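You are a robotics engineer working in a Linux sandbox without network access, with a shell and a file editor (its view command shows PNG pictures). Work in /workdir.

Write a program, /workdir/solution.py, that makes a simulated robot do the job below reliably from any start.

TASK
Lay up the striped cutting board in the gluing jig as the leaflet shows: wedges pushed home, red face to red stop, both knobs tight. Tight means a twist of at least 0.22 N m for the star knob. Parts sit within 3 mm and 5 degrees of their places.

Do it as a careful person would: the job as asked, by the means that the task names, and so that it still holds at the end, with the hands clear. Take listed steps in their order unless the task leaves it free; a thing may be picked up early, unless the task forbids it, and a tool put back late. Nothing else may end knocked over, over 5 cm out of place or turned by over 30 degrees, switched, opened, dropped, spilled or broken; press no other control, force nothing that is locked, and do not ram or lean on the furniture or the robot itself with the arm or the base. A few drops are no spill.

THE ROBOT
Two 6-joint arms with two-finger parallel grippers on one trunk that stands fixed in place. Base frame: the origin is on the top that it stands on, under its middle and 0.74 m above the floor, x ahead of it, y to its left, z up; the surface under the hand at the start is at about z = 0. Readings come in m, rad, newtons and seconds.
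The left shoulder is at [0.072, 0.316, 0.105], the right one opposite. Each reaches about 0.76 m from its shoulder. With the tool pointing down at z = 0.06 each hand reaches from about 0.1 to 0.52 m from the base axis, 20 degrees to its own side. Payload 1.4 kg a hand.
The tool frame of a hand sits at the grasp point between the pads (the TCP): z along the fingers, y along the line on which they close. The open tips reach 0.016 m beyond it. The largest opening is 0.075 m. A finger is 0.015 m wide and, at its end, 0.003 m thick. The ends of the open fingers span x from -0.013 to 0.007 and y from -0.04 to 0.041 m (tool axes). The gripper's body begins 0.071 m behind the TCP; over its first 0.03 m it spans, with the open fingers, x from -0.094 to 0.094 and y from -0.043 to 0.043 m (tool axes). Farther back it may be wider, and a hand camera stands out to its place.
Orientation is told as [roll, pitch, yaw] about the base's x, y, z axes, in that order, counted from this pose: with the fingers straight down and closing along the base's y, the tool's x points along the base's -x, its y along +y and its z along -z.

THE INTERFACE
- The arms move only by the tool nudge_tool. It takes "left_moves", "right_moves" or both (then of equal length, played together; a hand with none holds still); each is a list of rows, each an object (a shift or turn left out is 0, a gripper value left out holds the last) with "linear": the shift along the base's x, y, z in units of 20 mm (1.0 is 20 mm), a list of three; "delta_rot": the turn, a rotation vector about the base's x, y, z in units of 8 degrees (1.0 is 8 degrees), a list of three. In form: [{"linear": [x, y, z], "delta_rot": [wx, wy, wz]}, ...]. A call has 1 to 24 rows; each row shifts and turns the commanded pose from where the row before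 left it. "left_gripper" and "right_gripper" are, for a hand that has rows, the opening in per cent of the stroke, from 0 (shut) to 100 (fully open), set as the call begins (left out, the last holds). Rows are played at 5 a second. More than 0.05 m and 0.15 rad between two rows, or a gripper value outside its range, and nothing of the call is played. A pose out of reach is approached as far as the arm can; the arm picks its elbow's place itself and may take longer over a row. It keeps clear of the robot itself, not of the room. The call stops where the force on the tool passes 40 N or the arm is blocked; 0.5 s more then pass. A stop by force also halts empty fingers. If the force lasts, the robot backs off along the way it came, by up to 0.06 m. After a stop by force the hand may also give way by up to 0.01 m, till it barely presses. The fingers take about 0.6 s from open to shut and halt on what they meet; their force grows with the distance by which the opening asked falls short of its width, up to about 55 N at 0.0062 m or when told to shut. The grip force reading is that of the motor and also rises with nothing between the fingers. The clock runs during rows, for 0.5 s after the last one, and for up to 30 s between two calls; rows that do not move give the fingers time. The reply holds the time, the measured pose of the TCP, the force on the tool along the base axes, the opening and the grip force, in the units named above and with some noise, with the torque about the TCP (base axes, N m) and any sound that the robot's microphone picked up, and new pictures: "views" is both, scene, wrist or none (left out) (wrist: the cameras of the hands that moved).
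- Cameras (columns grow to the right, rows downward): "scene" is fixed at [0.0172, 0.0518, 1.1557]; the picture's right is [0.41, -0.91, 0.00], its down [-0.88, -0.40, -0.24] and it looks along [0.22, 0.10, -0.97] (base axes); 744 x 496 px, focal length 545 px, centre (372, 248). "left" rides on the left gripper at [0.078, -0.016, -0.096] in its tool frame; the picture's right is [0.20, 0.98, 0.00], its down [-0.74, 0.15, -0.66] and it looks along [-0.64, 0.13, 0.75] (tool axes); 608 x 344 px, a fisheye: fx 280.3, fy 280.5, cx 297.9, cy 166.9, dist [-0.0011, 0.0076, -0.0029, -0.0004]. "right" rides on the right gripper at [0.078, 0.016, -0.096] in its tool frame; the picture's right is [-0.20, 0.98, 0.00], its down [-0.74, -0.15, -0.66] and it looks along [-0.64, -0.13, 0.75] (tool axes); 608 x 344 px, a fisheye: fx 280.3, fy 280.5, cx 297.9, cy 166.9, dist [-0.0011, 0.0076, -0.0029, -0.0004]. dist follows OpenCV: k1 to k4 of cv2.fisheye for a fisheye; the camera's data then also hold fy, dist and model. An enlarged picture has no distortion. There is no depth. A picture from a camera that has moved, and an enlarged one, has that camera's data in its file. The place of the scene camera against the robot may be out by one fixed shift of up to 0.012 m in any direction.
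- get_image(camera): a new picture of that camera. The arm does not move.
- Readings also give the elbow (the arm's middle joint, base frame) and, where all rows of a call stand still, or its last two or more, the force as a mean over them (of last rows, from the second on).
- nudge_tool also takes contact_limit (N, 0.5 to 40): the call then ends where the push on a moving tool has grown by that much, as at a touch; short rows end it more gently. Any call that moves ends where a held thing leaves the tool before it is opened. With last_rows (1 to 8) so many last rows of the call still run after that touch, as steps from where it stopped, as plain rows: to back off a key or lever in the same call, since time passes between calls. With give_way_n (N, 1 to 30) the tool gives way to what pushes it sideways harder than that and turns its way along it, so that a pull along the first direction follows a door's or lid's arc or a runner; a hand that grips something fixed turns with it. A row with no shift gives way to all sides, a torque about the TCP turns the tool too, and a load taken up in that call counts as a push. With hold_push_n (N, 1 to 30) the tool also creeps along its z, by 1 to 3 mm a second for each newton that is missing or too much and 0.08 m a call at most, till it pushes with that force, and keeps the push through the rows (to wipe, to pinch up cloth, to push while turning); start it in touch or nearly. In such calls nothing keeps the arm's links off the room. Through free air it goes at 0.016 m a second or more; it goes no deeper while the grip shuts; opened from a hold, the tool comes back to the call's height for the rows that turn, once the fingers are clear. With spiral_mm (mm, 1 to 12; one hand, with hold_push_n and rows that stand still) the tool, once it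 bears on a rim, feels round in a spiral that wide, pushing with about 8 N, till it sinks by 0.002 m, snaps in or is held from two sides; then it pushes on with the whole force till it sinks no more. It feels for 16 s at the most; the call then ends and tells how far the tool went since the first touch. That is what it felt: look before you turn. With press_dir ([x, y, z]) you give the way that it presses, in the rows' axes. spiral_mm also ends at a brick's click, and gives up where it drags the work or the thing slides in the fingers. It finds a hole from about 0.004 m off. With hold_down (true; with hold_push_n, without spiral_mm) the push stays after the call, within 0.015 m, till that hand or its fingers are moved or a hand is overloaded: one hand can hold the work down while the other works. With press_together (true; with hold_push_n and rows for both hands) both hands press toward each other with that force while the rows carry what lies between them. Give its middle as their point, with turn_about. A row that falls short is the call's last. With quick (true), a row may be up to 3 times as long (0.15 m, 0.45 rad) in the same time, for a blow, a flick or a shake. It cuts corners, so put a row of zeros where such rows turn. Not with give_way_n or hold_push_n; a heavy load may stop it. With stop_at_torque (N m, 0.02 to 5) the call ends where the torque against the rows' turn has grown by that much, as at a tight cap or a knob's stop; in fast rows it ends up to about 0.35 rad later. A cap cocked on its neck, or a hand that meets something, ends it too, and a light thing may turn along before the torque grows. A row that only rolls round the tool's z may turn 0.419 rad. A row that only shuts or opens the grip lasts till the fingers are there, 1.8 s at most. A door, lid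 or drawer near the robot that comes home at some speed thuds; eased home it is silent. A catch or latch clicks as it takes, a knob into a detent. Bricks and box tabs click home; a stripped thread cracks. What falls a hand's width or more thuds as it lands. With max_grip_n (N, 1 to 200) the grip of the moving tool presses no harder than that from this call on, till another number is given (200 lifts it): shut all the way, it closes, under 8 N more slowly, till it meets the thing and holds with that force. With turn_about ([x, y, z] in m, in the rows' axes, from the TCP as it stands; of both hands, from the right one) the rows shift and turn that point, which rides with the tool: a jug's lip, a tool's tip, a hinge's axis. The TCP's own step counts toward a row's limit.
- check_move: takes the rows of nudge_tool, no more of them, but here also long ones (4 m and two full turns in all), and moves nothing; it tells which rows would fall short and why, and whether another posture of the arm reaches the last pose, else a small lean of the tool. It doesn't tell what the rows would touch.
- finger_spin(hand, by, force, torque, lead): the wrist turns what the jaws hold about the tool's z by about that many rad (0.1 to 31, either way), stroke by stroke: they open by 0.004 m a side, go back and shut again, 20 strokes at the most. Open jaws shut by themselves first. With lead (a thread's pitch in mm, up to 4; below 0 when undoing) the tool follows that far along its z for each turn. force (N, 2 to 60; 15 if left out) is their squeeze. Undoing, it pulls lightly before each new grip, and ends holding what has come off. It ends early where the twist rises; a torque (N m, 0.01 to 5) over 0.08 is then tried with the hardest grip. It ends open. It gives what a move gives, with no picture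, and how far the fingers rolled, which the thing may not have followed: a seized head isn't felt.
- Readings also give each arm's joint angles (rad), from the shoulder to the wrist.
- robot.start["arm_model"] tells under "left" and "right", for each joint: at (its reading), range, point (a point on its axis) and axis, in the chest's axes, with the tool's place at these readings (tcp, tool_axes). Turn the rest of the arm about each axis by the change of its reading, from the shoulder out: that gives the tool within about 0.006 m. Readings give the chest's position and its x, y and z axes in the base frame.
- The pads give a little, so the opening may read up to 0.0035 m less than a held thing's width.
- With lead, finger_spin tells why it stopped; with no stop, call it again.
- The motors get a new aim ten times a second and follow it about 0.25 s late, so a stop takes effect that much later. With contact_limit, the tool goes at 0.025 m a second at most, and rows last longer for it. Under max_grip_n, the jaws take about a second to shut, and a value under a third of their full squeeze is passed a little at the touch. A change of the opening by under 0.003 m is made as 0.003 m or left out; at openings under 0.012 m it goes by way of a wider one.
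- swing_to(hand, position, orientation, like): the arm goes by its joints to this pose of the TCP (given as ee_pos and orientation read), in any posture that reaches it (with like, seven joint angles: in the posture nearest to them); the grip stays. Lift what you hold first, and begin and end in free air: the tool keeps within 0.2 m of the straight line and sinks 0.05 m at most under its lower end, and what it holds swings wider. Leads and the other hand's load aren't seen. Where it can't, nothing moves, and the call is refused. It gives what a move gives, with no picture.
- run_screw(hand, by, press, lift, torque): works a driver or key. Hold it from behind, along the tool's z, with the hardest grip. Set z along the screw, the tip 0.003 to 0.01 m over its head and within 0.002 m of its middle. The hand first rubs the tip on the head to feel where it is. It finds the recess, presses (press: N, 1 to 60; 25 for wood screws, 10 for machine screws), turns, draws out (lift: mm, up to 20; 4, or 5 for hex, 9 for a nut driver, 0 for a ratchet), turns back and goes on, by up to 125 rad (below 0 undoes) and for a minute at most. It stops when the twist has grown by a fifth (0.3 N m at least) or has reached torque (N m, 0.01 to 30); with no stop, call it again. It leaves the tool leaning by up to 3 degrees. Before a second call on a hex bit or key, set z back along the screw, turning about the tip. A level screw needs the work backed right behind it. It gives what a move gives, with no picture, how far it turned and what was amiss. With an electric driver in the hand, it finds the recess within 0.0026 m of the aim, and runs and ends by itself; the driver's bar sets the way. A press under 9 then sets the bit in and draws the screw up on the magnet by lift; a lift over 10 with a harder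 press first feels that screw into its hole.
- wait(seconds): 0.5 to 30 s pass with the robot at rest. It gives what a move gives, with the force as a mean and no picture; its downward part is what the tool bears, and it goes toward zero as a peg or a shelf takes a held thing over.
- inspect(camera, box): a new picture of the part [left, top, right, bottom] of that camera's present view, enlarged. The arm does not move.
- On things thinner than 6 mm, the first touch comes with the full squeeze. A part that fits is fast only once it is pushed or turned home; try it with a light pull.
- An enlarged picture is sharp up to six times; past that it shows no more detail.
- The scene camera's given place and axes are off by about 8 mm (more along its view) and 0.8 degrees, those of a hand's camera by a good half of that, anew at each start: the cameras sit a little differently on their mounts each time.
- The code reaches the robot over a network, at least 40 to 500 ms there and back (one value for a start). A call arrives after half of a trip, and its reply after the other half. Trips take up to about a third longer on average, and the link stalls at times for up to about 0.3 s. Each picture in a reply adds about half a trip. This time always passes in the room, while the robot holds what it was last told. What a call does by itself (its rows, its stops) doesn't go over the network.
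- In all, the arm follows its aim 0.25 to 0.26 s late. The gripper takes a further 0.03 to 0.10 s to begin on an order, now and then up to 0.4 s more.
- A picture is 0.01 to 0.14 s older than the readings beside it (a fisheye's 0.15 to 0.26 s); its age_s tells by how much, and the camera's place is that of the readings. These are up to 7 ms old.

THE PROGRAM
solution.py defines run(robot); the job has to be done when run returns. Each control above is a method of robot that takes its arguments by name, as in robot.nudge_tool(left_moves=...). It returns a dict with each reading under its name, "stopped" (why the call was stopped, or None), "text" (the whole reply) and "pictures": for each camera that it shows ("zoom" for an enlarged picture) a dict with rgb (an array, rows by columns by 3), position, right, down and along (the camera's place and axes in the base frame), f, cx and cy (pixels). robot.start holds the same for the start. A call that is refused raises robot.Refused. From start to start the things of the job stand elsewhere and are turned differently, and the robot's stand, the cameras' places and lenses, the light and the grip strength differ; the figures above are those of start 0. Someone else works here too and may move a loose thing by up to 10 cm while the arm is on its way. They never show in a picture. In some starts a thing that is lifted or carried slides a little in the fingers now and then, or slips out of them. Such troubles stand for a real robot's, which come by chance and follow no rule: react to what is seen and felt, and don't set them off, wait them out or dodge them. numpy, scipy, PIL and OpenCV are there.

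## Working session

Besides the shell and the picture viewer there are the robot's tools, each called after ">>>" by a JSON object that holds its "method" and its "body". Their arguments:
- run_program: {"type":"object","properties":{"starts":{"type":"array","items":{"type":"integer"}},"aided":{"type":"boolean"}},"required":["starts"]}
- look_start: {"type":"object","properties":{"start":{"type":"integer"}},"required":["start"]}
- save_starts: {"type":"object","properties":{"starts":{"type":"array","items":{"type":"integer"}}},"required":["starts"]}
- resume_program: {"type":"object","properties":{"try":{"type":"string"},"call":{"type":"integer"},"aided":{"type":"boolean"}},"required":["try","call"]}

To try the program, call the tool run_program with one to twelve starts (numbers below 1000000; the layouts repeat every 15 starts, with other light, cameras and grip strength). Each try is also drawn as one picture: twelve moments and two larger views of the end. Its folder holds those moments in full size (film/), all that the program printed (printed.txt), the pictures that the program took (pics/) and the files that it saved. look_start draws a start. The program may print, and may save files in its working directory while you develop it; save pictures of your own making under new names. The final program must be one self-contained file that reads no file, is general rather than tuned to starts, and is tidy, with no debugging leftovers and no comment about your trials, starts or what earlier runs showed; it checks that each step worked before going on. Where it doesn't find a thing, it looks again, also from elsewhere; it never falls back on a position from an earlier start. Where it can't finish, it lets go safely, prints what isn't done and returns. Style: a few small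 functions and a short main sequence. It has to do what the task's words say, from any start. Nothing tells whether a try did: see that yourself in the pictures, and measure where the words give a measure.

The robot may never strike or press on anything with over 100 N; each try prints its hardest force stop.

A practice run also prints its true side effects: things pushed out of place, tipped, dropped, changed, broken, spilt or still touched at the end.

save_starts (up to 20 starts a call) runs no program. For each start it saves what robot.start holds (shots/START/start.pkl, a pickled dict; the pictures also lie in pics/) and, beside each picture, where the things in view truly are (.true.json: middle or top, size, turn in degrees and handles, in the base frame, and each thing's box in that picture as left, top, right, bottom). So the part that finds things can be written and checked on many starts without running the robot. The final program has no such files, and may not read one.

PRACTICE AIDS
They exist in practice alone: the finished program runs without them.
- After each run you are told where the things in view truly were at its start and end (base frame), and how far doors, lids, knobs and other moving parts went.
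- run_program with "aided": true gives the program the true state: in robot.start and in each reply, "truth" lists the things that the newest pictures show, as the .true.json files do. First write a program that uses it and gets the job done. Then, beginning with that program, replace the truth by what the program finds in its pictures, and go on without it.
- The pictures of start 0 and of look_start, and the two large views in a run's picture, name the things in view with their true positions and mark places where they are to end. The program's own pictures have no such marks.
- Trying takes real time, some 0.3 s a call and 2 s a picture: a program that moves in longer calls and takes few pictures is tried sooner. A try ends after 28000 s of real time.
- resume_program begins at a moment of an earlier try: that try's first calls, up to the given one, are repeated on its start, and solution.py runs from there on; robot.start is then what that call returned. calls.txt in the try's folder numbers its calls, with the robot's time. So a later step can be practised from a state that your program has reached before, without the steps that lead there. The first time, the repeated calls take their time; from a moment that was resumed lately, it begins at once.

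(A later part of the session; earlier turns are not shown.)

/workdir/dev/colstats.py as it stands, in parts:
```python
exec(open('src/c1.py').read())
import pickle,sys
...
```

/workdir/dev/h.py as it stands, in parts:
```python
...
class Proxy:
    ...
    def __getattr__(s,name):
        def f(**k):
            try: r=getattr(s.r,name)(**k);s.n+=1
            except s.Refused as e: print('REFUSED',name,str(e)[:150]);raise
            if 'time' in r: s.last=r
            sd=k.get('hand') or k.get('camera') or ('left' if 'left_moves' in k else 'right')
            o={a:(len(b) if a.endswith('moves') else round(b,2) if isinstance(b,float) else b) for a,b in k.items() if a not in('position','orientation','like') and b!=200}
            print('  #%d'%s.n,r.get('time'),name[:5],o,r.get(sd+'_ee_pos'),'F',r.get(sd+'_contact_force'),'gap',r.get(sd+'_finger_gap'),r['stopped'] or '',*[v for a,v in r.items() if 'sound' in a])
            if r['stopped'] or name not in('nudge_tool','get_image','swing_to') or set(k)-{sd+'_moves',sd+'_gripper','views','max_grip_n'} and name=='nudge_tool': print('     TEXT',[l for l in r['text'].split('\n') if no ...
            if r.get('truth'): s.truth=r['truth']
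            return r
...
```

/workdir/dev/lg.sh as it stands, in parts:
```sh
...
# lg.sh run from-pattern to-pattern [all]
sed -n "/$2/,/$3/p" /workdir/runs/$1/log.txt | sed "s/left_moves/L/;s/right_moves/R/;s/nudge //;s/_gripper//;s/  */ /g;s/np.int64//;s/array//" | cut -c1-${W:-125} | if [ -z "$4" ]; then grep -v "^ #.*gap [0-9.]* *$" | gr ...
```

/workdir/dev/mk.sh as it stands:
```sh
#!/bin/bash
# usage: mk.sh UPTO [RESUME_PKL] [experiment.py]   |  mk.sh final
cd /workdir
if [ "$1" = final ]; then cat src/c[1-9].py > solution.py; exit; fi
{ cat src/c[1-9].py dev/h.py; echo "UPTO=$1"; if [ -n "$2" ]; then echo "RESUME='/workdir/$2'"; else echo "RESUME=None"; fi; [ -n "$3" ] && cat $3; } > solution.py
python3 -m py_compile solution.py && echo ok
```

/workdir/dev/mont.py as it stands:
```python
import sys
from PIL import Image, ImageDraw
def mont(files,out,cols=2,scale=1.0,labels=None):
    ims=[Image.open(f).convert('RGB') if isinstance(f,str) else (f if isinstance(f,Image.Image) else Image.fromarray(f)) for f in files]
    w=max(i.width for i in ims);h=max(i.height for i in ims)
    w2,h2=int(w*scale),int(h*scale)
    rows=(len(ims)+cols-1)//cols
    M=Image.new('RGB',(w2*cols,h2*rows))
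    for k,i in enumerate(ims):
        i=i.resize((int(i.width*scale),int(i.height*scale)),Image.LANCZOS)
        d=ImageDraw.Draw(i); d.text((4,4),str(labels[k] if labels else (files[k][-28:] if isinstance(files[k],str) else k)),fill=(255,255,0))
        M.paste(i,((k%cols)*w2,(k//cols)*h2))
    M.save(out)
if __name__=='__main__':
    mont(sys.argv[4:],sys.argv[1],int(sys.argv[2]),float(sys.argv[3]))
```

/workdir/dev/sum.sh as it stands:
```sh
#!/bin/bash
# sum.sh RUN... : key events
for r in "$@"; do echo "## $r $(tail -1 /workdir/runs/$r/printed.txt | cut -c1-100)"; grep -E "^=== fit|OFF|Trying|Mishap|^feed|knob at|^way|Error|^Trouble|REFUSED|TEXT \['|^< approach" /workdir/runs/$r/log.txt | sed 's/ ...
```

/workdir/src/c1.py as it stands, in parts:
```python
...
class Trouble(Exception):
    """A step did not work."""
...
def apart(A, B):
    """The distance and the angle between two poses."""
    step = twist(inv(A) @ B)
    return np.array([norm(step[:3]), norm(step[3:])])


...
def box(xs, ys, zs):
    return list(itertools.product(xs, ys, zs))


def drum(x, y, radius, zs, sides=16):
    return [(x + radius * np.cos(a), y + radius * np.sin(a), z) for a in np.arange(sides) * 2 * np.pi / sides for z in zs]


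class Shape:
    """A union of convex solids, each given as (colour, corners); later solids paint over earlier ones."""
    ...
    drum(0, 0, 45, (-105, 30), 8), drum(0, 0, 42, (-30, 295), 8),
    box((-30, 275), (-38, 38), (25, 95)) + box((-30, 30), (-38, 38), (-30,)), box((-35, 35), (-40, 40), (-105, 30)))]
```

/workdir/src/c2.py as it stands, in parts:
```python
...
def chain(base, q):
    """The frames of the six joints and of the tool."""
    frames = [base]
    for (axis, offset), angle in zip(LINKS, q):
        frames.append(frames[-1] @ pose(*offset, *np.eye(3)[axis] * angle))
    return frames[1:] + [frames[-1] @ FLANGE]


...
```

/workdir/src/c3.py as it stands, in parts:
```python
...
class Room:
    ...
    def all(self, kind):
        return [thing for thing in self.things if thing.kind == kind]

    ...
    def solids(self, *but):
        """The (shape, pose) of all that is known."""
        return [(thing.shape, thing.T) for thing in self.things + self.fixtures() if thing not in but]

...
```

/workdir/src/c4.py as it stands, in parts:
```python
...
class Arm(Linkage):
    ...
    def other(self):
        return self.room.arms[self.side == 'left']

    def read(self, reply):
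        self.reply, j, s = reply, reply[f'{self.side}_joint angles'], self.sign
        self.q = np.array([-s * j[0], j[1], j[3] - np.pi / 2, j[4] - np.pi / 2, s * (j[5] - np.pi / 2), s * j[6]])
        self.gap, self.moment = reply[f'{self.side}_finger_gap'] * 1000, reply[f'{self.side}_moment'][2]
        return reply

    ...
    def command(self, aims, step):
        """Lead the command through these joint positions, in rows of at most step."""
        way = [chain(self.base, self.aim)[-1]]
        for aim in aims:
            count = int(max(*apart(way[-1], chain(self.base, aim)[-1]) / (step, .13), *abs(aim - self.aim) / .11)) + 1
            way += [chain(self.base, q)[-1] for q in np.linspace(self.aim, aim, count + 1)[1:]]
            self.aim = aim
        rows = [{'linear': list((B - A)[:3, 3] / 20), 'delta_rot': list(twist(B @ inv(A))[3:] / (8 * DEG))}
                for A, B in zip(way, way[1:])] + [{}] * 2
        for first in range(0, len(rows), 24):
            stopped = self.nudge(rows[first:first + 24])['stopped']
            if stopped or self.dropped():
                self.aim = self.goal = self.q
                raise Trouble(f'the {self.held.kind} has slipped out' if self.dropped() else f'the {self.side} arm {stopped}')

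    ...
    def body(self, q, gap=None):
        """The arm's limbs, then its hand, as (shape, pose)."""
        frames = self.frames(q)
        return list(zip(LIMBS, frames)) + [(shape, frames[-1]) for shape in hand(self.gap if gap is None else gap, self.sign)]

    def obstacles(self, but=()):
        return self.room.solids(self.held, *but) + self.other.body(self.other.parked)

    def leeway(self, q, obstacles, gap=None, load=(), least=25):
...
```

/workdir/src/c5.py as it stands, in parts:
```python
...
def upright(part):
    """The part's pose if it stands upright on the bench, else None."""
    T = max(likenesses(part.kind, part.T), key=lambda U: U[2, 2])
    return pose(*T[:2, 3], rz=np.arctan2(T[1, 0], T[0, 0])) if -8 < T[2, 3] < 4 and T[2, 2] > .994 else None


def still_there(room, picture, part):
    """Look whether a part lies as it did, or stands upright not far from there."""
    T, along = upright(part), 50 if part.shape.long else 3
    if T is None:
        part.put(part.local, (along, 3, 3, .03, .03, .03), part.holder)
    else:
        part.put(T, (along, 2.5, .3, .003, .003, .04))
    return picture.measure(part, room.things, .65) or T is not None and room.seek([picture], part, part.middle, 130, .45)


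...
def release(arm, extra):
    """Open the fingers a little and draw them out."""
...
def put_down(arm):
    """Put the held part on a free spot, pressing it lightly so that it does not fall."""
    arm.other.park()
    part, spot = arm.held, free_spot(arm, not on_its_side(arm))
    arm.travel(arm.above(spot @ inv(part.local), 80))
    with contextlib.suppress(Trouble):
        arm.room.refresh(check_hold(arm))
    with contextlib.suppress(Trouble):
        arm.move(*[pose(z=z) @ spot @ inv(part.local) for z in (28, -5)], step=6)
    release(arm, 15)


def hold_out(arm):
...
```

```bash
cd /workdir && grep -n "^> put_down\|^< put_down\|^> hold_out\|HUNT\|^< approach\|Mishap\|^< check_hold\|FORCED" runs/037_start122/log.txt | sed "s/  */ /g;s/array//" | cut -c1-170 | head -40
```

```text
236:< approach cpu 1.9 ('cost 26.6', 'right', ([ 0., 0., 23., 0., 0., 0.]), np.int64(60))
252:< check_hold cpu 0.1 [-0.46 0.45 23.53 -0.12 -0.37 0.17]
254:FORCED TOPPLE caul
255:> put_down right
269:< put_down cpu 23.0 
389:HUNT 0.86 [ 286.96 -286.55 17.48] [ 0. 1. -0.01] ('true', [0.293, -0.281, 0.016], -106.0, 90)
408:< approach cpu 1.4 ('cost 26.2', 'right', ([-60. , -10. , 12.5 , 90.01, -0. , -0. ]), np.int64(53))
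422:< check_hold cpu 0.2 [-58.53 -9.04 12.85 89.82 0.22 -0.47]
424:> hold_out right
430:< check_hold cpu 0.2 [-58.59 -9.47 12.98 90.02 0.23 -0.38]
451:< approach cpu 2.2 ('cost 25.7', 'left', ([25., 0., 23., 0., 0., 0.]), np.int64(60))
475:< check_hold cpu 0.1 [26.76 -0.55 21.65 0.11 0.89 0.04]
477:> put_down left
486:< check_hold cpu 0.1 [26.83 -0.64 21.48 0.19 0.92 0.12]
497:< put_down cpu 19.5 
624:HUNT 0.84 [ 107.29 -176.88 16.03] [-0. 1. 0.] ('true', [0.116, -0.173, 0.016], -121.0, 90)
646:< approach cpu 1.3 ('cost 25.8', 'left', ([-60. , -10. , 12.5 , 90.01, -0. , -0. ]), np.int64(53))
665:Mishap: a finger has landed on something at the caul.
802:HUNT 0.56 [ 106.51 -178.37 19.06] [-0.03 -0.99 0.12] ('true', [0.116, -0.173, 0.016], -121.0, 90)
924:HUNT 0.87 [ 108.24 -176.93 16.55] [ 0. -1. 0.] ('true', [0.116, -0.173, 0.016], -121.0, 90)
944:< approach cpu 1.4 ('cost 26.2', 'left', ([-60. , -10. , 12.5 , 90.01, -0. , -0. ]), np.int64(43))
964:< check_hold cpu 0.5 [-56.47 -8.87 9.12 90.05 -1.39 0.84]
966:> hold_out left
977:< check_hold cpu 0.6 [-54.73 -8.06 10.86 90.93 -1.01 -0.36]
997:< approach cpu 1.5 ('cost 26.7', 'right', ([25., 0., 23., 0., 0., 0.]), np.int64(60))
1021:< check_hold cpu 0.1 [24.62 0.6 24.91 -0.17 -0.28 -0.23]
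1023:> put_down right
1032:< check_hold cpu 0.1 [24.39 0.58 24.87 -0.16 -0.37 -0.22]
1045:< put_down cpu 3.8 
1067:< approach cpu 1.6 ('cost 1.7', 'left', ([-58.74, 0. , 22.85, 0. , -10. , 0. ]), np.int64(60))
1086:Mishap: a finger has landed on something at the caul.
1222:HUNT 0.66 [ 143.07 -196.49 12.75] [ 0. 0.07 -1. ] ('true', [0.152, -0.192, 0.013], 54.0, 180)
1344:HUNT 0.72 [ 143.03 -195.6 12.64] [-0.01 -0.01 1. ] ('true', [0.152, -0.192, 0.013], 54.0, 180)
1367:< approach cpu 1.6 ('cost 4.7', 'left', ([-58.74, 0. , 22.85, 0. , -10. , 0. ]), np.int64(60))
1398:< check_hold cpu 0.3 [-77.99 -0.6 23.08 0.13 -6.11 -0.03]
1400:> put_down left
1408:< check_hold cpu 0.1 [-77.98 -0.62 23.07 0.14 -6.24 -0.06]
1422:< put_down cpu 19.8 
1442:< approach cpu 1.4 ('cost 1.6', 'left', ([-58.74, 0. , 22.85, 0. , -10. , 0. ]), np.int64(60))
1461:Mishap: a finger has landed on something at the caul.
```

```bash
cd /workdir && sed -n 475,500p runs/037_start122/log.txt | sed "s/left_moves/L/;s/right_moves/R/;s/nudge //;s/_gripper//;s/  */ /g" | cut -c1-170; sed -n 1398,1424p runs/037_start122/log.txt | sed "s/left_moves/L/;s/right_moves/R/;s/nudge //;s/_gripper//;s/  */ /g" | cut -c1-170;  grep -n "^> put_down\|HUNT\|^< approach\|Mishap\|^< check_hold\|FORCED\|REFUSED" runs/037_start124/log.txt | sed "s/  */ /g;s/array//" | cut -c1-170 | head -40
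```

```text
< check_hold cpu 0.1 [26.76 -0.55 21.65 0.11 0.89 0.04]
< pick cpu 2.4 
> put_down left
> free_spot left 
< free_spot cpu 19.0 
 #109 309.6 swing {'hand': 'left'} [0.3334, 0.0708, 0.1844] F [0.4, 0.1, 0.1] gap 0.0317 
 #110 315.4 {'L': 24} [0.1449, -0.1584, 0.1134] F [-1.3, 8.6, -4.0] gap 0.0317 
 #111 317.2 {'L': 5} [0.0898, -0.1886, 0.1051] F [0.1, 6.9, -3.6] gap 0.0317 
> check_hold left
 #112 318.1 {'L': 1, 'views': 'wrist'} [0.0899, -0.1887, 0.1052] F [-0.4, 7.1, -2.9] gap 0.0317 
 measure#112 caul True share 0.95 moved [-0.06 0.1 0.15 -0.08 -0.03 -0.08]
< check_hold cpu 0.1 [26.83 -0.64 21.48 0.19 0.92 0.12]
 measure#112 maple True share 0.96 moved [-1.66 -1.68 2.37 -0.07 0.04 0.02]
 #113 320.3 {'L': 17} [0.0897, -0.1865, 0.0843] F [0.3, 5.5, 1.3] gap 0.0317 
 miss [-2.1 -0.21 61.49] [-3.05 0.02 -0.32] dq [-0.16 -3.75 -7.13 7.75 0.08 -0.11]
> release left 
 #114 323.1 {'L': 5, 'left': 62.27} [0.0895, -0.1852, 0.085] F [0.1, 0.1, 1.0] gap 0.0467 
 #115 324.1 swing {'hand': 'left'} [0.0895, -0.1852, 0.0849] F [0.3, 0.1, -0.7] gap 0.0467 
 #116 327.3 {'L': 12} [0.0934, -0.1835, 0.1738] F [0.1, -4.0, 0.9] gap 0.0467 
 miss [ 2.82 1.53 -2.79] [ 0.81 -0.12 0.13] dq [ 0.31 0.38 -0.14 0.58 0.04 -0.21]
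 #117 329.3 {'L': 5, 'left': 100.0} [0.0934, -0.184, 0.1767] F [-0.2, -8.2, 3.7] gap 0.0746 
< release cpu 0.0 
< put_down cpu 19.5 
> find caul
 #118 330.3 swing {'hand': 'left'} [0.0937, -0.1842, 0.1762] F [0.5, -0.2, 0.4] gap 0.0746 
 #119 336.0 {'L': 24} [0.3134, 0.5306, 0.2969] F [4.4, 0.4, 3.5] gap 0.0746 
< check_hold cpu 0.3 [-77.99 -0.6 23.08 0.13 -6.11 -0.03]
< pick cpu 2.0 
> put_down left
> free_spot left 
< free_spot cpu 19.2 
 #318 823.6 swing {'hand': 'left'} [0.0981, -0.1385, 0.1562] F [0.3, -3.5, 1.7] gap 0.0317 
 #319 825.4 {'L': 5} [0.092, -0.1538, 0.1063] F [-0.3, -1.3, 0.9] gap 0.0317 
> check_hold left
 #320 826.4 {'L': 1, 'views': 'wrist'} [0.092, -0.1538, 0.1062] F [0.5, 0.0, 1.3] gap 0.0317 
 measure#320 caul True share 0.95 moved [-0.07 0.07 -0.18 -0.01 0.14 0.03]
< check_hold cpu 0.1 [-77.98 -0.62 23.07 0.14 -6.24 -0.06]
 measure#320 walnut True share 1.00 moved [ 0.63 0.12 -0.02 -0.01 -0.17 0.06]
 measure#320 maple True share 0.99 moved [-0.01 0.7 -0.39 0.03 0.01 0.09]
 measure#320 wedge True share 0.96 moved [-0.24 0.76 0.3 0.01 0.02 -0.17]
 measure#320 knob True share 0.93 moved [ 0.21 0.13 -0.22 0.03 0.02 0.03]
 #321 830.7 {'L': 17} [0.0914, -0.1563, 0.0326] F [-0.7, 0.4, 0.2] gap 0.0317 
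 miss [-1.09 0.03 6.8 ] [-0.2 0.21 0.03] dq [-0.03 -0.43 -0.79 1.02 -0.23 0.08]
> release left 
 #322 832.7 {'L': 5, 'left': 62.27} [0.0921, -0.1581, 0.0317] F [0.6, -2.0, 1.0] gap 0.0467 
 #323 833.7 swing {'hand': 'left'} [0.0921, -0.1581, 0.0321] F [-0.5, 0.6, -0.2] gap 0.0467 
 #324 836.9 {'L': 12} [0.0937, -0.1565, 0.1209] F [-1.2, 2.2, -3.4] gap 0.0467 
 miss [ 0.25 -0.29 -0.61] [ 0.1 0.08 -0.02] dq [ 0.05 0.26 -0.31 0.13 -0.08 -0.06]
 #325 838.8 {'L': 5, 'left': 100.0} [0.094, -0.1564, 0.1212] F [-0.2, -1.0, -0.7] gap 0.0746 
< release cpu 0.0 
< put_down cpu 19.8 
> pick caul
> approach caul
236:< approach cpu 1.0 ('cost 0.4', 'left', ([22., 0., 27., 0., 0., 0.]), np.int64(56))
250:< check_hold cpu 0.1 [21.74 -0.61 26.46 -0.13 0.15 0.25]
252:FORCED TOPPLE cherry
253:> put_down left
389:HUNT 0.88 [263.94 565.51 13.51] [ 0. 1. -0.] ('true', [0.265, 0.566, 0.014], -101.0, 90)
408:< approach cpu 1.2 ('cost 25.2', 'left', ([-60. , -11. , 15. , 90.01, -0. , -0. ]), np.int64(58))
422:< check_hold cpu 0.1 [-59.64 -10.84 14.6 89.97 0.08 -0.2 ]
430:< check_hold cpu 0.1 [-59.71 -11.26 14.39 89.98 0.1 -0.02]
452:< approach cpu 1.5 ('cost 26.3', 'right', ([ 0., 0., 27., 0., 0., 0.]), np.int64(56))
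478:< check_hold cpu 0.1 [-0.1 0.14 31.47 0.24 -1.01 -0.24]
480:> put_down right
488:< check_hold cpu 0.1 [ 0.57 0.4 32.55 0.12 -1.98 -0.12]
532:< approach cpu 1.8 ('cost 0.7', 'left', ([22., 0., 27., 0., 0., 0.]), np.int64(56))
546:< check_hold cpu 0.1 [22.51 -0.39 26.32 0.12 -0.3 -0.05]
549:> put_down left
558:< check_hold cpu 0.1 [21.96 -0.89 27.34 -0.02 0.26 0.2 ]
587:Mishap: the padauk is gone.
715:HUNT 0.88 [158.35 567.7 14.59] [-0. 0. -1.] ('true', [0.16, 0.568, 0.015], -94.0, 0)
732:< approach cpu 1.2 ('cost 3.1', 'left', ([22., 0., 27., 0., 0., 0.]), np.int64(42))
746:< check_hold cpu 0.1 [21.82 -0.71 26.69 0.52 0.67 0.18]
748:FORCED TOPPLE padauk
749:> put_down left
876:HUNT 0.88 [149.01 560.93 7.22] [ 0. -1. 0.] ('true', [0.15, 0.562, 0.007], -66.0, 90)
891:Mishap: the padauk is gone.
1015:HUNT 0.88 [101.22 538.5 7.7 ] [-0. -1. -0.01] ('true', [0.103, 0.54, 0.007], -65.0, 90)
1030:< approach cpu 0.7 ('cost 25.3', 'left', ([-60. , -14.5 , 15. , 90.01, -0. , -0. ]), np.int64(58))
1044:< check_hold cpu 0.1 [-60.01 -14.83 14.47 90.01 -0.45 0.28]
1052:< check_hold cpu 0.1 [-59.99 -15.31 14.37 89.95 -0.28 0.49]
1074:< approach cpu 1.6 ('cost 26.3', 'right', ([ 0., 0., 27., 0., 0., 0.]), np.int64(42))
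1105:< check_hold cpu 0.1 [ 0.14 0.26 29.48 -0.44 -0.07 -0.27]
1107:> put_down right
1115:< check_hold cpu 0.1 [ 0.31 0.48 30.61 -0.72 0.28 -0.39]
1258:HUNT 0.88 [158.69 48.26 31.9 ] [0.14 0.01 0.99] ('true', [0.164, 0.051, 0.031], -80.0, 172)
1285:< approach cpu 1.8 ('cost 0.1', 'left', ([22., 0., 27., 0., 0., 0.]), np.int64(42))
1299:< check_hold cpu 0.1 [21.11 -0.6 27.24 0.11 -0.25 0.38]
1302:> put_down left
1306:REFUSED nudge_tool row 6 steps farther than a row can; nothing moved
1307:Mishap: a move was refused: row 6 steps farther than a row can; nothing moved.
1315:> put_down left
1325:< check_hold cpu 0.1 [21.11 -0.58 27.29 0.15 -0.46 0.44]
```

```bash
cd /workdir && sed -n 1105,1135p runs/037_start124/log.txt | sed "s/left_moves/L/;s/right_moves/R/;s/nudge //;s/_gripper//;s/  */ /g" | cut -c1-150; sed -n 1299,1312p runs/037_start124/log.txt | sed "s/left_moves/L/;s/right_moves/R/;s/nudge //;s/_gripper//;s/  */ /g" | cut -c1-150; grep "^  thing" runs/037_start124/log.txt | tail -16 | cut -c1-90
```

```text
< check_hold cpu 0.1 [ 0.14 0.26 29.48 -0.44 -0.07 -0.27]
< pick cpu 1.8 
> put_down right
> free_spot right 
< free_spot cpu 7.0 
 #261 602.1 swing {'hand': 'right'} [0.3366, -0.0693, 0.1892] F [-0.2, 0.5, 0.3] gap 0.0133 
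 #262 606.3 {'R': 18} [0.1494, 0.1036, 0.1134] F [-1.1, -6.6, -3.7] gap 0.0133 
> check_hold right
 #263 607.1 {'R': 1, 'views': 'wrist'} [0.1495, 0.1036, 0.1134] F [-1.0, -7.6, -2.8] gap 0.0133 
 measure#263 padauk True share 0.90 moved [ 0.01 -0.07 -1.14 0.28 -0.35 0.12]
< check_hold cpu 0.1 [ 0.31 0.48 30.61 -0.72 0.28 -0.39]
 measure#263 jig True share 0.90 moved [-2.05 1.75 -0.85 0.11 0.22 0.25]
 measure#263 walnut True share 0.90 moved [ 0.12 0.01 -0.14 -0. -0. -0.01]
 measure#263 caul True share 1.00 moved [-0.11 -0. 0.13 0.01 0.01 0. ]
 measure#263 maple True share 0.88 moved [-0.06 0.17 0.1 -0.01 0.04 0.01]
 #264 611.6 {'R': 17} [0.151, 0.0933, 0.0461] F [1.0, 3.0, 10.6] gap 0.0133 
 miss [ 1.38 -9.57 15.97] [-1.86 -0.92 -0.16] dq [ 0.01 -1.02 -1.52 4.21 -1.25 -0.16]
> release right 
 #265 613.4 {'R': 5, 'right': 37.73} [0.1529, 0.1039, 0.0301] F [-0.2, 0.4, 1.7] gap 0.0284 
 #266 614.1 swing {'hand': 'right'} [0.1532, 0.1037, 0.0305] F [-0.4, 0.2, 0.7] gap 0.0284 
 #267 617.1 {'R': 12} [0.1548, 0.1009, 0.1205] F [1.0, 0.1, -2.5] gap 0.0284 
 miss [-0.08 -0.45 -0.25] [ 0.11 -0.06 -0.06] dq [ 0.01 -0.32 0.58 -0.4 -0.04 -0.07]
 #268 619.1 {'R': 5, 'right': 100.0} [0.1545, 0.1, 0.1226] F [0.0, -0.7, -2.7] gap 0.0751 
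< release cpu 0.0 
< put_down cpu 7.7 
> find padauk
 #269 619.8 swing {'hand': 'right'} [0.1544, 0.1001, 0.1221] F [1.0, -0.5, 0.3] gap 0.0751 
 #270 625.3 {'R': 24} [0.192, -0.5896, 0.3123] F [4.0, -0.6, 2.7] gap 0.0751 
 #271 626.1 {'R': 1} [0.192, -0.5897, 0.3124] F [3.0, -0.7, 3.6] gap 0.0751 
 #272 626.8 swing {'hand': 'left'} [0.1908, 0.5908, 0.3144] F [-0.7, 0.9, 0.1] gap 0.0751 
 #273 631.3 {'L': 19} [0.2311, 0.1575, 0.1441] F [2.6, -1.5, 2.3] gap 0.0751 
< check_hold cpu 0.1 [21.11 -0.6 27.24 0.11 -0.25 0.38]
< pick cpu 1.9 
OFF FETCHED ('true', [0.163, 0.051, 0.11], -81.0, 172)
> put_down left
> free_spot left 
< free_spot cpu 3.2 
 #293 683.1 swing {'hand': 'left'} [0.1687, 0.0331, 0.1279] F [0.0, 0.4, -0.2] gap 0.0133 
REFUSED nudge_tool row 6 steps farther than a row can; nothing moved
Mishap: a move was refused: row 6 steps farther than a row can; nothing moved.
> let_go 
 #294 684.4 swing {'hand': 'right'} [0.1906, -0.5887, 0.3114] F [-0.9, -0.3, -0.6] gap 0.0751 
 #295 685.9 {'R': 5, 'right': 100.0} [0.1906, -0.5887, 0.3114] F [-0.9, 0.8, -0.9] gap 0.0751 
 #296 687.5 {'R': 5, 'right': 100.0} [0.1906, -0.5887, 0.3114] F [-0.3, 0.8, -1.2] gap 0.0751 
 #297 688.2 swing {'hand': 'left'} [0.1687, 0.0331, 0.1278] F [0.3, 0.3, -0.1] gap 0.0133 
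  thing knob [122.83  -6.15   0.33] [  0.1   -0.02 -22.05] in jig [-308.76 -235.23   -0.65
  thing knob [ 179.97 -160.39   -0.12] [ 0.03 -0.04 43.55] in jig [-251.2  -389.32   -1.13
  thing jig [431.37 226.48   0.04] [-0.04 -0.05 -0.32] in jig [ 0.  0. -0.  0.  0.  0.]
  thing leaflet [600.9  177.49   0.44] [ 0.11  0.36 -4.54] in jig [169.8  -48.04   0.23   
  thing walnut [291.13 -92.97   0.24] [-0.03  0.03 97.41] in jig [-138.47 -320.22    0.09 
  thing caul [367.23 -71.12  -0.31] [ 0.03 -0.24 91.78] in jig [ -62.49 -297.95   -0.5    
  thing padauk [128.17 426.2    0.9 ] [1.22 0.76 9.45] in jig [-304.3   198.04    1.25    
  thing maple [528.31 511.03  -0.3 ] [   0.18   -0.14 -131.86] in jig [  95.36  285.08   -
  thing maple [187.38 160.88  -0.11] [ -0.01  -0.05 -79.22] in jig [-243.62  -66.95   -0. 
  thing cherry [116.89 -79.83   0.67] [  -0.01   -0.05 -167.29] in jig [-312.78 -308.05   
  thing cherry [365.3  563.5   -0.33] [-0.11 -0.12 88.21] in jig [-67.94 336.65  -0.08  -0
  thing tub [ 635.8  -267.83   -0.15] [ -0.07  -0.15 -95.65] in jig [ 207.16 -493.16   -0.
  thing wedge [ 528.01 -110.94   -1.96] [  0.25   0.03 177.05] in jig [  98.5  -336.87   -
  thing wedge [ 340.72 -256.06    0.08] [  -0.15    0.07 -122.23] in jig [ -87.98 -483.03 
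  thing knob [120.21  -7.52   0.22] [ -0.01   0.1  -22.84] in jig [-309.86 -235.72    0.26
  thing knob [ 178.28 -162.15    0.14] [ 0.32  0.14 43.47] in jig [-250.94 -390.03    0.03
```

```bash
cd /workdir && ls runs/037_start124/o2[5-9]*.png; python3 dev/mont.py dev/m1.png 2 1 runs/037_start124/o263.png $(ls runs/037_start124/o2[7-9]*.png | head -3)
```

```text
runs/037_start124/o260.png
runs/037_start124/o263.png
runs/037_start124/o274.png
runs/037_start124/o277.png
runs/037_start124/o280.png
runs/037_start124/o284.png
runs/037_start124/o286.png
runs/037_start124/o292.png
```

View /workdir/dev/m1.png

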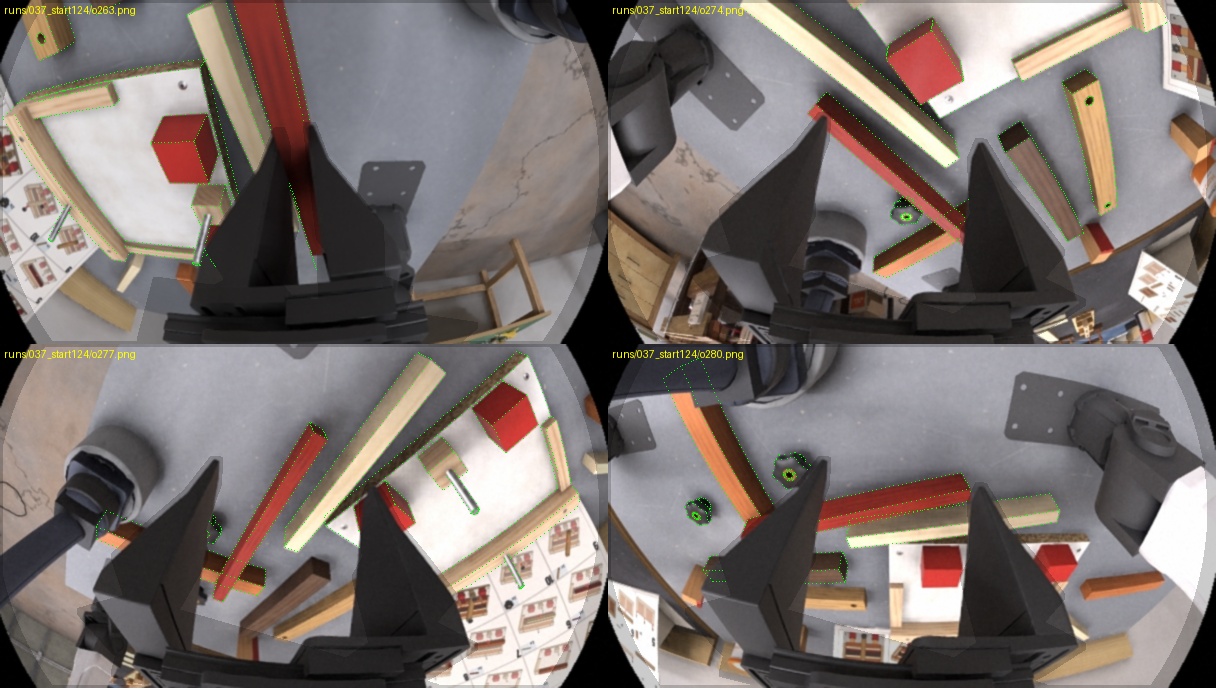

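```bash
cd /workdir && sed -n 1016,1104p runs/037_start124/log.txt | grep "measure.*padauk\|^<\|^>\|miss\|views" | sed "s/left_moves/L/;s/right_moves/R/;s/nudge //;s/_gripper//;s/  */ /g" | cut -c1-150; ls runs/037_start124/o2[2-6]*.png
```

```text
< find cpu 11.0 
> pick padauk
> approach padauk
 #223 526.9 {'L': 1, 'views': 'wrist'} [0.1304, 0.4848, 0.114] F [1.2, 3.9, 2.0] gap 0.0751 
 measure#223 padauk True share 1.00 moved [ 3.57 1.66 0.55 0.14 -0.03 0.21]
 miss [0.23 0.06 0.39] [ 0.21 0.07 -0.15] dq [-0.16 -0.18 0.02 -0.03 0.12 0.01]
 #225 530.6 {'L': 1, 'views': 'wrist'} [0.1275, 0.4878, 0.0527] F [0.7, -0.2, 2.7] gap 0.0751 
 measure#225 padauk True share 1.00 moved [-2.55 -0.8 0.01 -0.14 0.11 -0.69]
< approach cpu 0.7 ('cost 25.3', 'left', array([-60. , -14.5 , 15. , 90.01, -0. , -0. ]), np.int64(58))
 miss [-1.08 -0.52 -0.53] [-0.06 0.02 -0.42] dq [ 0.17 -0.02 0.15 -0.07 0.01 -0.59]
 miss [-1.08 -0.5 0.75] [-0.15 0.05 -0.2 ] dq [ 0.2 -0.07 -0.12 0.33 0.01 -0.39]
 miss [-0.35 -0.22 -0.06] [-0.33 0.14 0.2 ] dq [ 0.06 0.25 -0.16 0.26 0.06 0.15]
> check_hold left
 #231 540.7 {'L': 1, 'views': 'wrist'} [0.1286, 0.4837, 0.1035] F [-0.8, 0.1, -3.7] gap 0.0293 
 measure#231 padauk True share 0.98 moved [-0.2 -0.08 0.04 -0.01 0.47 0.11]
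< check_hold cpu 0.1 [-60.01 -14.83 14.47 90.01 -0.45 0.28]
< pick cpu 0.8 
> hold_out left
> check_hold left
 #234 547.9 {'L': 1, 'views': 'wrist'} [0.2452, 0.0027, 0.1348] F [0.3, 0.4, 0.8] gap 0.029 
 measure#234 padauk True share 0.93 moved [ 0.04 0.24 0.09 0.07 0.02 -0.24]
< check_hold cpu 0.1 [-59.99 -15.31 14.37 89.95 -0.28 0.49]
< hold_out cpu 0.5 
> pick padauk
> approach padauk
 #239 557.3 {'R': 1, 'views': 'wrist'} [0.3268, -0.079, 0.1955] F [-0.7, 0.4, 1.6] gap 0.0751 
 measure#239 padauk True share 0.88 moved [29.13 -1.19 -0.1 0.29 -0.1 0.56]
 miss [ 0.45 -1.27 0.53] [-0.05 0.17 -0.11] dq [-0.23 0.05 -0.21 0.41 0.07 0.14]
 #241 561.3 {'R': 1, 'views': 'wrist'} [0.3321, -0.0335, 0.1566] F [-0.6, -1.4, 1.0] gap 0.0751 
 measure#241 padauk True share 0.87 moved [ 4.37 -0.04 -0.18 -0.21 0.18 -0.22]
< approach cpu 1.6 ('cost 26.3', 'right', array([ 0., 0., 27., 0., 0., 0.]), np.int64(42))
 miss [ 1.33 -1.62 1.48] [-0.24 0.4 -0.18] dq [-0.31 0.32 -0.84 1.1 0. 0.19]
 miss [ 0.04 -1.81 -0.47] [-0.24 0.42 -0.13] dq [-0.24 0.12 -0.16 0.61 0.02 0.16]
 miss [-0.36 -2.02 -1.05] [-0.3 0.52 -0.13] dq [-0.24 0.12 -0.04 0.61 0.02 0.16]
> release left 
 miss [ 0.1 -0.84 -0.7 ] [ 0. -0.24 0.06] dq [-0.21 -0.13 0.26 -0.51 0.21 0.26]
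< release cpu 0.0 
 miss [ 0.6 -0.32 -1.01] [-0.53 -0.5 0.23] dq [ 0.15 0.07 -0.2 0.06 -0.61 0.39]
> check_hold right
 #260 594.2 {'R': 1, 'views': 'wrist'} [0.3365, -0.0695, 0.1887] F [-1.2, 0.4, -3.1] gap 0.0133 
 measure#260 padauk True share 0.87 moved [-0. -0.04 -1.89 0.44 0.07 0.28]
runs/037_start124/o223.png
runs/037_start124/o225.png
runs/037_start124/o231.png
runs/037_start124/o234.png
runs/037_start124/o239.png
runs/037_start124/o241.png
runs/037_start124/o260.png
runs/037_start124/o263.png
```

```bash
cd /workdir && python3 dev/mont.py dev/m1.png 2 1 runs/037_start124/o{234,239,241,260}.png
```

```text
(no output)
```

View /workdir/dev/m1.png

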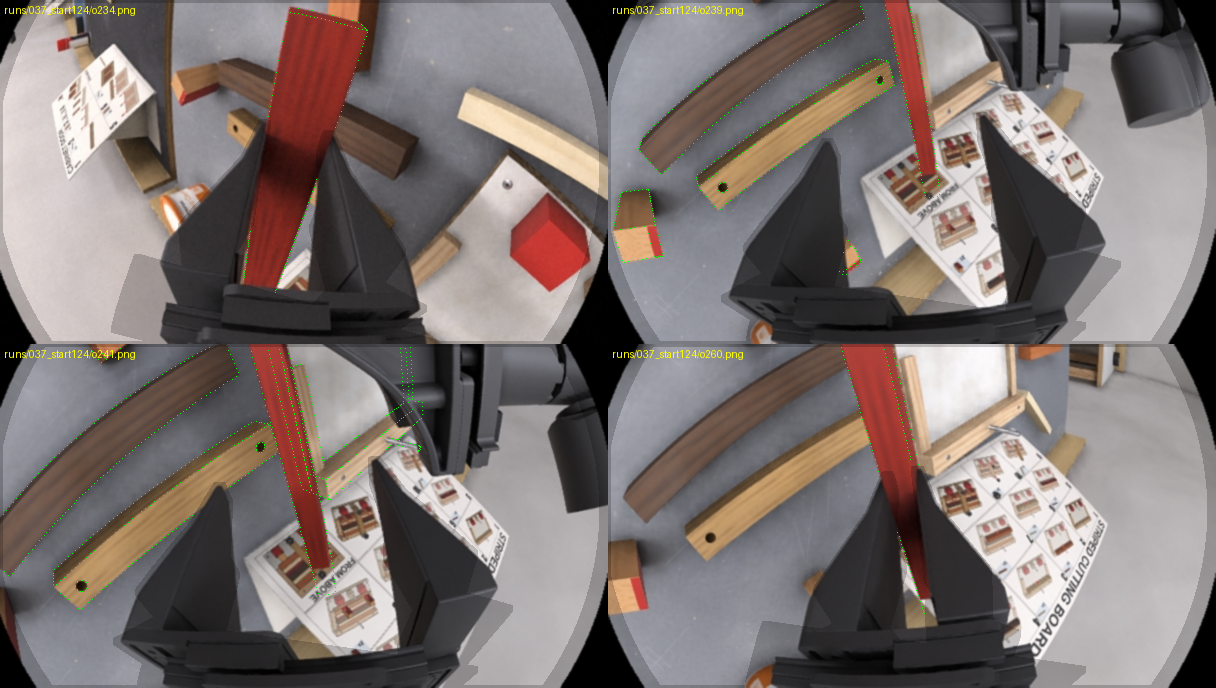

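```bash
cd /workdir && rm -rf dev/old/src_g && cp -r src dev/old/src_g && python3 - <<'E'
import re
def sub(f,a,b):
    s=open(f).read();assert s.count(a)==1,(f,a,s.count(a));open(f,'w').write(s.replace(a,b))
sub('src/c1.py',"""box((-30, 30), (-38, 38), (-30,)), box((-35, 35), (-40, 40), (-105, 30)))]
""","""box((-30, 30), (-38, 38), (-30,)), box((-35, 35), (-40, 40), (-105, 30)))]
BERTH = Shape(('white', drum(0, 0, 100, (125, 300))))  # the robot keeps one arm out of this space over the other's base
""")
sub('src/c4.py',"""        return self.room.solids(self.held, *but) + self.other.body(self.other.parked)
""","""        return self.room.solids(self.held, *but) + self.other.body(self.other.parked) + [(BERTH, self.other.base)]
""")
sub('src/c4.py',"""            count = int(max(*apart(way[-1], chain(self.base, aim)[-1]) / (step, .13), *abs(aim - self.aim) / .11)) + 1
            way += [chain(self.base, q)[-1] for q in np.linspace(self.aim, aim, count + 1)[1:]]
            self.aim = aim
""","""            for count in itertools.count(int(abs(aim - self.aim).max() / .11) + 1):
                leg = [chain(self.base, q)[-1] for q in np.linspace(self.aim, aim, count + 1)]
                if all((apart(A, B) < (step, .14)).all() for A, B in zip(leg, leg[1:])):
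                    break
            way, self.aim = way + leg[1:], aim
""")
sub('src/c5.py',"T, along = upright(part), 50 if part.shape.long else 3","T, along = upright(part), 50 if part.shape.long and not part.holder else 3")
sub('src/c5.py',"""for z in (28, -5)], step=6)
    release(arm, 15)""","""for z in (28, -5)], step=6)
    if (part.T - spot)[2, 3] > 12:
        raise Trouble(f'the {part.kind} does not come down on the bench')
    release(arm, 15)""")
E
cat dev/mall.sh; bash dev/mall.sh 2>&1 | tail -50; ls runs/*/c8.pkl runs/*/c9.pkl
```

```text
#!/bin/bash
cd /workdir; export OMP_NUM_THREADS=1; python3 dev/mock.py 0$1 1$1 2$1 3$1 4$1 5$1 6$1 7$1 > dev/o1 2>&1 & python3 dev/mock.py 8$1 9$1 10$1 11$1 12$1 13$1 14$1 > dev/o2 2>&1; wait; cat dev/o1 dev/o2
0 19s rows 2773 chL0 maL0 waL0 paL0 maL28(-3,-19,0) {200} maL1 chL0 weR27(0,0,0) {200} weL2 weR28(1,0,15) {200} weL2 caL0 knR26(0,0,0) {200} knL3 knR27(0,0,0) {200} knL3 (0, 60, -60) (0, -60, 60) (0, 60, -60) (0, 60, -60)
1 15s rows 2570 chL0 maL0 waR27(-60,0,90) OUT[300.  11. 126.] waL0 paL6(22,0,-21) maL0 chL0 weL4(-1,-9,10) weR30(-5,-32,0) {200} weL3 caL6(-58,-9,10) knL0 knR26(0,0,0) {200} knL3 (0, 60, -60) (0, -60, 60) (-10, 60, -60) (0, 60, -60)
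2 13s rows 2520 chL0 maL0 waL2 paL0 maL4(20,-9,-10) chL2 weL26(1,0,15) {200} weL1 weR28(-1,-9,0) {200} weL1 caR27(0,0,0) {200} caL1 knL0 knL4(-5,-32,0) (0, 60, -60) (0, -60, 60) (0, 60, -60) (0, 60, -60)
3 18s rows 2667 chL0 maL2 waL0 paL0 maL7(22,0,21) chL0 weL7(-1,-9,21) weL27(1,0,15) {200} weL1 caR27(0,0,0) {200} caL1 knR27(0,0,0) {200} knL3 knR27(0,0,0) {200} knL3 (0, 60, -60) (0, -60, 60) (0, 60, -60) (0, 60, -60)
4 13s rows 2367 chL0 maL4 waL1 paL0 maL21(20,-9,-31) chL0 weR26(0,0,0) {200} weL1 weR29(3,0,31) {200} weL1 caL0 knL0 knL1 (0, 60, -60) (0, -60, 60) (0, 60, -60) (0, 60, -60)
5 11s rows 2421 chL0 maL0 waL0 paL0 maL4(20,-9,-10) chL0 weL1 weR28(1,0,15) {200} weL2 caR26(0,0,0) {200} caL1 knL1 knL13(-5,-31,-10) (0, 60, -60) (0, -60, 60) (0, 60, -60) (0, 60, -60)
6 11s rows 2127 chL0 maL0 waL0 paL2 maL0 chL4(20,-9,-10) weL0 weL28(0,-7,-7) {200} weL1 caL0 knL1 knL4(-5,-32,0) (0, 60, -60) (0, -60, 60) (0, 60, -60) (0, 60, -60)
7 27s rows 2444 chL5(23,9,-10) maL0 waL0 paL0 maL41(-80,-31,-10) {200} maL1 chL32(-53,-19,-10) {200} chL2 weL27(0,0,0) {200} weL0 weL29(-5,-32,0) {200} weL0 caL1 knL2 knL3 (0, 60, -60) (0, -60, 60) (-10, 60, -60) (0, 60, -60)
8 14s rows 2471 chL0 maL0 waL0 paL0 maL24(20,-9,-31) chL1 weL24(0,0,0) weL26(1,0,15) {200} weL1 caL0 knR27(0,0,0) {200} knL3 knR30(-5,-32,0) {200} knL3 (0, 60, -60) (0, -60, 60) (0, 60, -60) (0, 60, -60)
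9 15s rows 2548 chL0 maL0 waL2 paL0 maL29(-5,-32,0) {200} maL0 chL0 weL25(0,0,0) {200} weL1 weR26(0,0,0) {200} weL1 caR27(0,0,0) {200} caL1 knL0 knL4(-5,-32,0) (0, 60, -60) (0, -60, 60) (0, 60, -60) (0, 60, -60)
10 11s rows 2383 chL0 maL0 waL1 paL0 maL1 chL0 weL1 weR26(0,0,0) {200} weL1 caL2 knL0 knR26(0,0,0) {200} knL3 (0, 60, -60) (0, -60, 60) (0, 60, -60) (0, 60, -60)
11 25s rows 2637 chL0 maL0 waL1 paL0 maL42(16,-31,-21) {200} maL0 chL0 weL25(0,0,0) {200} weL1 weR35(0,-40,-40) {200} weL1 caL5(-57,0,10) knL0 knR28(1,9,0) {200} knL3 (0, 60, -60) (0, -60, 60) (0, 60, -60) (0, 60, -60)
12 14s rows 2531 chL0 maL0 waR26(22,0,0) {200} waL2 paL0 maL1 chL0 weR27(0,0,0) {200} weL1 weR29(-3,-19,0) {200} weL0 caL0 knL0 knL0 (0, 60, -60) (0, -60, 60) (0, 60, -60) (0, 60, -60)
13 11s rows 2230 chL0 maL3 waL0 paL0 maL7(22,0,21) chL0 weL7(-1,-9,21) weR26(0,0,0) {200} weL1 caL0 knL0 knL13(-5,-31,10) (0, 60, -60) (0, -60, 60) (0, 60, -60) (0, 60, -60)
14 9s rows 2251 chL0 maL2 waL2 paL0 maL0 chL0 weL0 weR30(0,-17,0) {200} weL1 caL2 knL0 knL4(-5,-32,0) (0, 60, -60) (0, -60, 60) (0, 60, -60) (0, 60, -60)
runs/020_start0/c8.pkl
runs/020_start0/c9.pkl
runs/028_start0/c8.pkl
runs/028_start0/c9.pkl
runs/031_start26/c8.pkl
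runs/031_start26/c9.pkl
runs/035_start48/c8.pkl
runs/035_start48/c9.pkl
runs/035_start53/c8.pkl
runs/035_start53/c9.pkl
runs/036_start105/c8.pkl
runs/036_start105/c9.pkl
runs/036_start108/c8.pkl
runs/036_start108/c9.pkl
runs/036_start109/c8.pkl
runs/036_start109/c9.pkl
```

```bash
cd /workdir && grep "=== checkpoint" runs/036_start105/log.txt | tail -4; dev/mk.sh 11 runs/036_start105/c8.pkl
```

```text
=== checkpoint c8 call 435
=== checkpoint c9 call 508
=== checkpoint c10 call 706
=== checkpoint c11 call 890
ok
```

>>> {"method": "resume_program", "body": {"try": "036_start105", "call": 435, "aided": true}}

```text
start 105: the program ran to its end; ended at 2062 s after 482 calls; force stops 0; side effects: none; picture: runs/038_start105/film.png
truly, at the start (base frame, m): cherry strip middle [0.308, 0.511, 0.015], turned -74.0 degrees; maple strip middle [0.231, -0.075, 0.015], turned 96.0 degrees; walnut strip middle [0.142, 0.052, 0.015], turned -89.0 degrees; padauk strip middle [0.232, 0.544, 0.015], turned -91.0 degrees; maple strip middle [0.521, 0.519, 0.015], turned 179.0 degrees; cherry strip middle [0.188, 0.405, 0.015], turned 88.0 degrees; wedge middle [0.453, -0.183, 0.033], turned -151.0 degrees; wedge middle [0.409, -0.042, 0.033], turned 90.0 degrees; oak caul middle [0.334, -0.06, 0.013], turned 0.0 degrees; star knob middle [0.387, -0.244, 0.012], turned 105.0 degrees; star knob middle [0.495, -0.294, 0.012], turned -11.0 degrees; lid middle [0.637, -0.26, 0.088], turned -90.0 degrees; hand cleaner tub middle [0.637, -0.26, 0.045], turned -90.0 degrees
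truly, at the end (base frame, m): cherry strip middle [0.421, 0.23, 0.033], turned 90.0 degrees; maple strip middle [0.398, 0.231, 0.033], turned 90.0 degrees; walnut strip middle [0.374, 0.23, 0.033], turned -90.0 degrees; padauk strip middle [0.352, 0.229, 0.033], turned 90.0 degrees; maple strip middle [0.336, 0.231, 0.033], turned 90.0 degrees; cherry strip middle [0.313, 0.231, 0.033], turned -90.0 degrees; wedge middle [0.28, 0.307, 0.06], turned -90.0 degrees; wedge middle [0.28, 0.153, 0.06], turned -90.0 degrees; oak caul middle [0.348, 0.231, 0.06], turned 90.0 degrees; star knob middle [0.247, 0.23, 0.085], turned 134.0 degrees; star knob middle [0.449, 0.23, 0.085], turned -76.0 degrees; narrow rail middle [0.172, -0.691, 0.01], turned -89.0 degrees; wide rail middle [0.172, -0.774, 0.01], turned -91.0 degrees; narrow rail middle [0.172, -0.862, 0.01], turned -88.0 degrees
fitted 11 calls 917 cpu 20
```

```bash
cd /workdir && W=150 dev/sum.sh 038_start105 && grep "   turn" runs/038_start105/log.txt | awk '{printf "%s:%s ",$2,$3} END{print ""}' | cut -c1-2500
```

```text
## 038_start105 fitted 11 calls 917 cpu 20
=== fit caul
 1.1 ('cost 0.3', 'left', ([-57., 0., 23., 0., 0., 0.]), np.int64(60))
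feed 0.4229243507274093 [-0.13 -0.27]
feed 0.6074977704301978 [-1.18 -1.48]
 OFF caul [ 0.61 -0.48 -1.45 0.6 -0.55 -0.3 ] ('true', [0.348, 0.229, 0.061], 90.0, 0)
=== fit knob
 1.0 ('cost 26.2', 'right', ([ 0., 0., 24., 0., 0., 0.]), np.float64(65.2))
 1.0 ('cost 2.7', 'left', ([ -3.42, 0. , 23.4 , 0. , -20. , 0. ]), np.float64(65.2))
feed 0.5292646088353479 [-0.52 -0.7 ]
 OFF knob 5.9 ('true', [0.247, 0.23, 0.092], 99.0, 0)
=== fit knob
 0.8 ('cost 26.6', 'right', ([ 0., 0., 24., 0., 0., 0.]), np.float64(65.2))
 0.7 ('cost 2.6', 'left', ([ -3.42, 0. , 23.4 , 0. , -20. , 0. ]), np.float64(65.2))
feed -2.098326933713679 [-2.51 0.56]
 OFF knob 5.3 ('true', [0.449, 0.23, 0.092], 50.0, 0)
=== fit clamp
way (0, 60, -60)
way (0, -60, 60)
way (0, 60, -60)
way (0, 60, -60)
 OFF knob -2.2 ('true', [0.449, 0.23, 0.085], -76.0, 0)
 OFF knob -1.9 ('true', [0.247, 0.23, 0.085], 134.0, 0)
0:0.11 -60:0.07 0:0.09 -60:0.11 0:0.08 -60:0.09 0:0.09 -60:0.09 0:0.12 -60:0.11 0:0.08 -60:0.1 0:0.11 -60:0.09 0:0.09 -60:0.1 0:0.06 -60:0.09 0:0.07 -60:0.09 0:0.12 -60:0.12 0:0.07 -60:0.08 0:0.12 -60:0.13 0:0.1 -60:0.09 0:0.12 -60:0.13 0:0.09 -60:0.12 0:0.14 -60:0.08 0:0.11 -60:0.08 0:0.1 -60:0.11 0:0.19 -10:0.12 -60:0.06 0:0.11 -60:0.21 50:0.19 40:0.19 30:0.22 20:0.31 10:0.46 0:0.59 -10:0.69 0:-0.18 60:-0.11 0:-0.1 60:-0.1 0:-0.1 60:-0.08 0:-0.09 60:-0.12 0:-0.1 60:-0.12 0:0.08 -60:0.11 0:0.1 -60:0.1 0:0.09 -60:0.08 0:0.11 -60:0.09 0:0.07 -60:0.13 0:0.07 -60:0.09 0:0.06 -60:0.1 0:0.07 -60:0.13 0:0.1 -60:0.1 0:0.09 -60:0.09 0:0.07 -60:0.12 0:0.12 -60:0.08 0:0.12 -60:0.12 0:0.11 -60:0.05 0:0.07 -60:0.11 0:0.09 -60:0.07 0:0.11 -60:0.07 0:0.11 -60:0.1 0:0.11 -60:0.28 50:0.37 40:0.51 30:0.65 0:0.15 -60:0.27 50:0.25 40:0.34 30:0.31 20:0.37 
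```

```bash
cd /workdir && grep "   turn\|^way" runs/038_start105/log.txt | tail -14; tail -32 runs/038_start105/log.txt | head -14 | cut -c1-150; cat runs/038_start105/printed.txt | tail -5
```

```text
   turn 0 0.11 36.3 0.05
   turn -60 0.1 36.3 0.05
   turn 0 0.11 36.3 0.05
   turn -60 0.28 36.3 0.05
   turn 50 0.37 36.3 0.05
   turn 40 0.51 36.3 0.05
   turn 30 0.65 36.3 0.05
way (0, 60, -60)
   turn 0 0.15 36.3 0.05
   turn -60 0.27 36.3 0.05
   turn 50 0.25 36.3 0.05
   turn 40 0.34 36.3 0.05
   turn 30 0.31 36.3 0.05
   turn 20 0.37 36.0 0.05
  #908 2043.2 nudge {'left_moves': 11} [0.2496, 0.226, 0.1777] F [-3.8, 0.5, -3.3] gap 0.054 
    miss [0.44 0.57 0.01] [-0.11 -0.33 -0.  ] dq [ 0.17 -0.24  0.15 -0.25 -0.01 -0.17]
  #909 2045.2 nudge {'left_moves': 5, 'left_gripper': 100.0} [0.2493, 0.2259, 0.1779] F [-2.5, 1.0, -3.8] gap 0.075 
  #910 2046.2 swing {'hand': 'left'} [0.2496, 0.2258, 0.178] F [-0.6, 0.2, 0.1] gap 0.075 
  #911 2048.9 nudge {'left_moves': 10} [0.4348, 0.2248, 0.1853] F [-7.0, 0.1, -4.1] gap 0.075 
  #912 2049.9 nudge {'left_moves': 1, 'views': 'wrist'} [0.4348, 0.2249, 0.1853] F [-6.3, 0.6, -3.8] gap 0.075 
    measure#912 jig True share 0.96 moved [ 0.06  0.1  -0.37 -0.02  0.04  0.1 ]
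    measure#912 knob True share 0.92 moved [ 0.56  0.71 -5.37 -0.11  0.23 -5.82]
    OFF knob -2.2 ('true', [0.449, 0.23, 0.085], -76.0, 0)
  #913 2051.2 swing {'hand': 'left'} [0.4351, 0.2245, 0.1861] F [1.1, -0.9, 0.9] gap 0.075 
  #914 2054.0 nudge {'left_moves': 10} [0.2262, 0.2263, 0.189] F [2.1, 1.1, 1.6] gap 0.075 
  #915 2054.9 nudge {'left_moves': 1, 'views': 'wrist'} [0.2261, 0.2262, 0.1889] F [3.0, 0.7, 3.4] gap 0.075 
    measure#915 jig True share 0.94 moved [-1.7  -2.32 -1.11 -0.08  0.18 -0.35]
    measure#915 knob False share 0.40 moved [0. 0. 0. 0. 0. 0.]
fitted 11 calls 917 cpu 20
```

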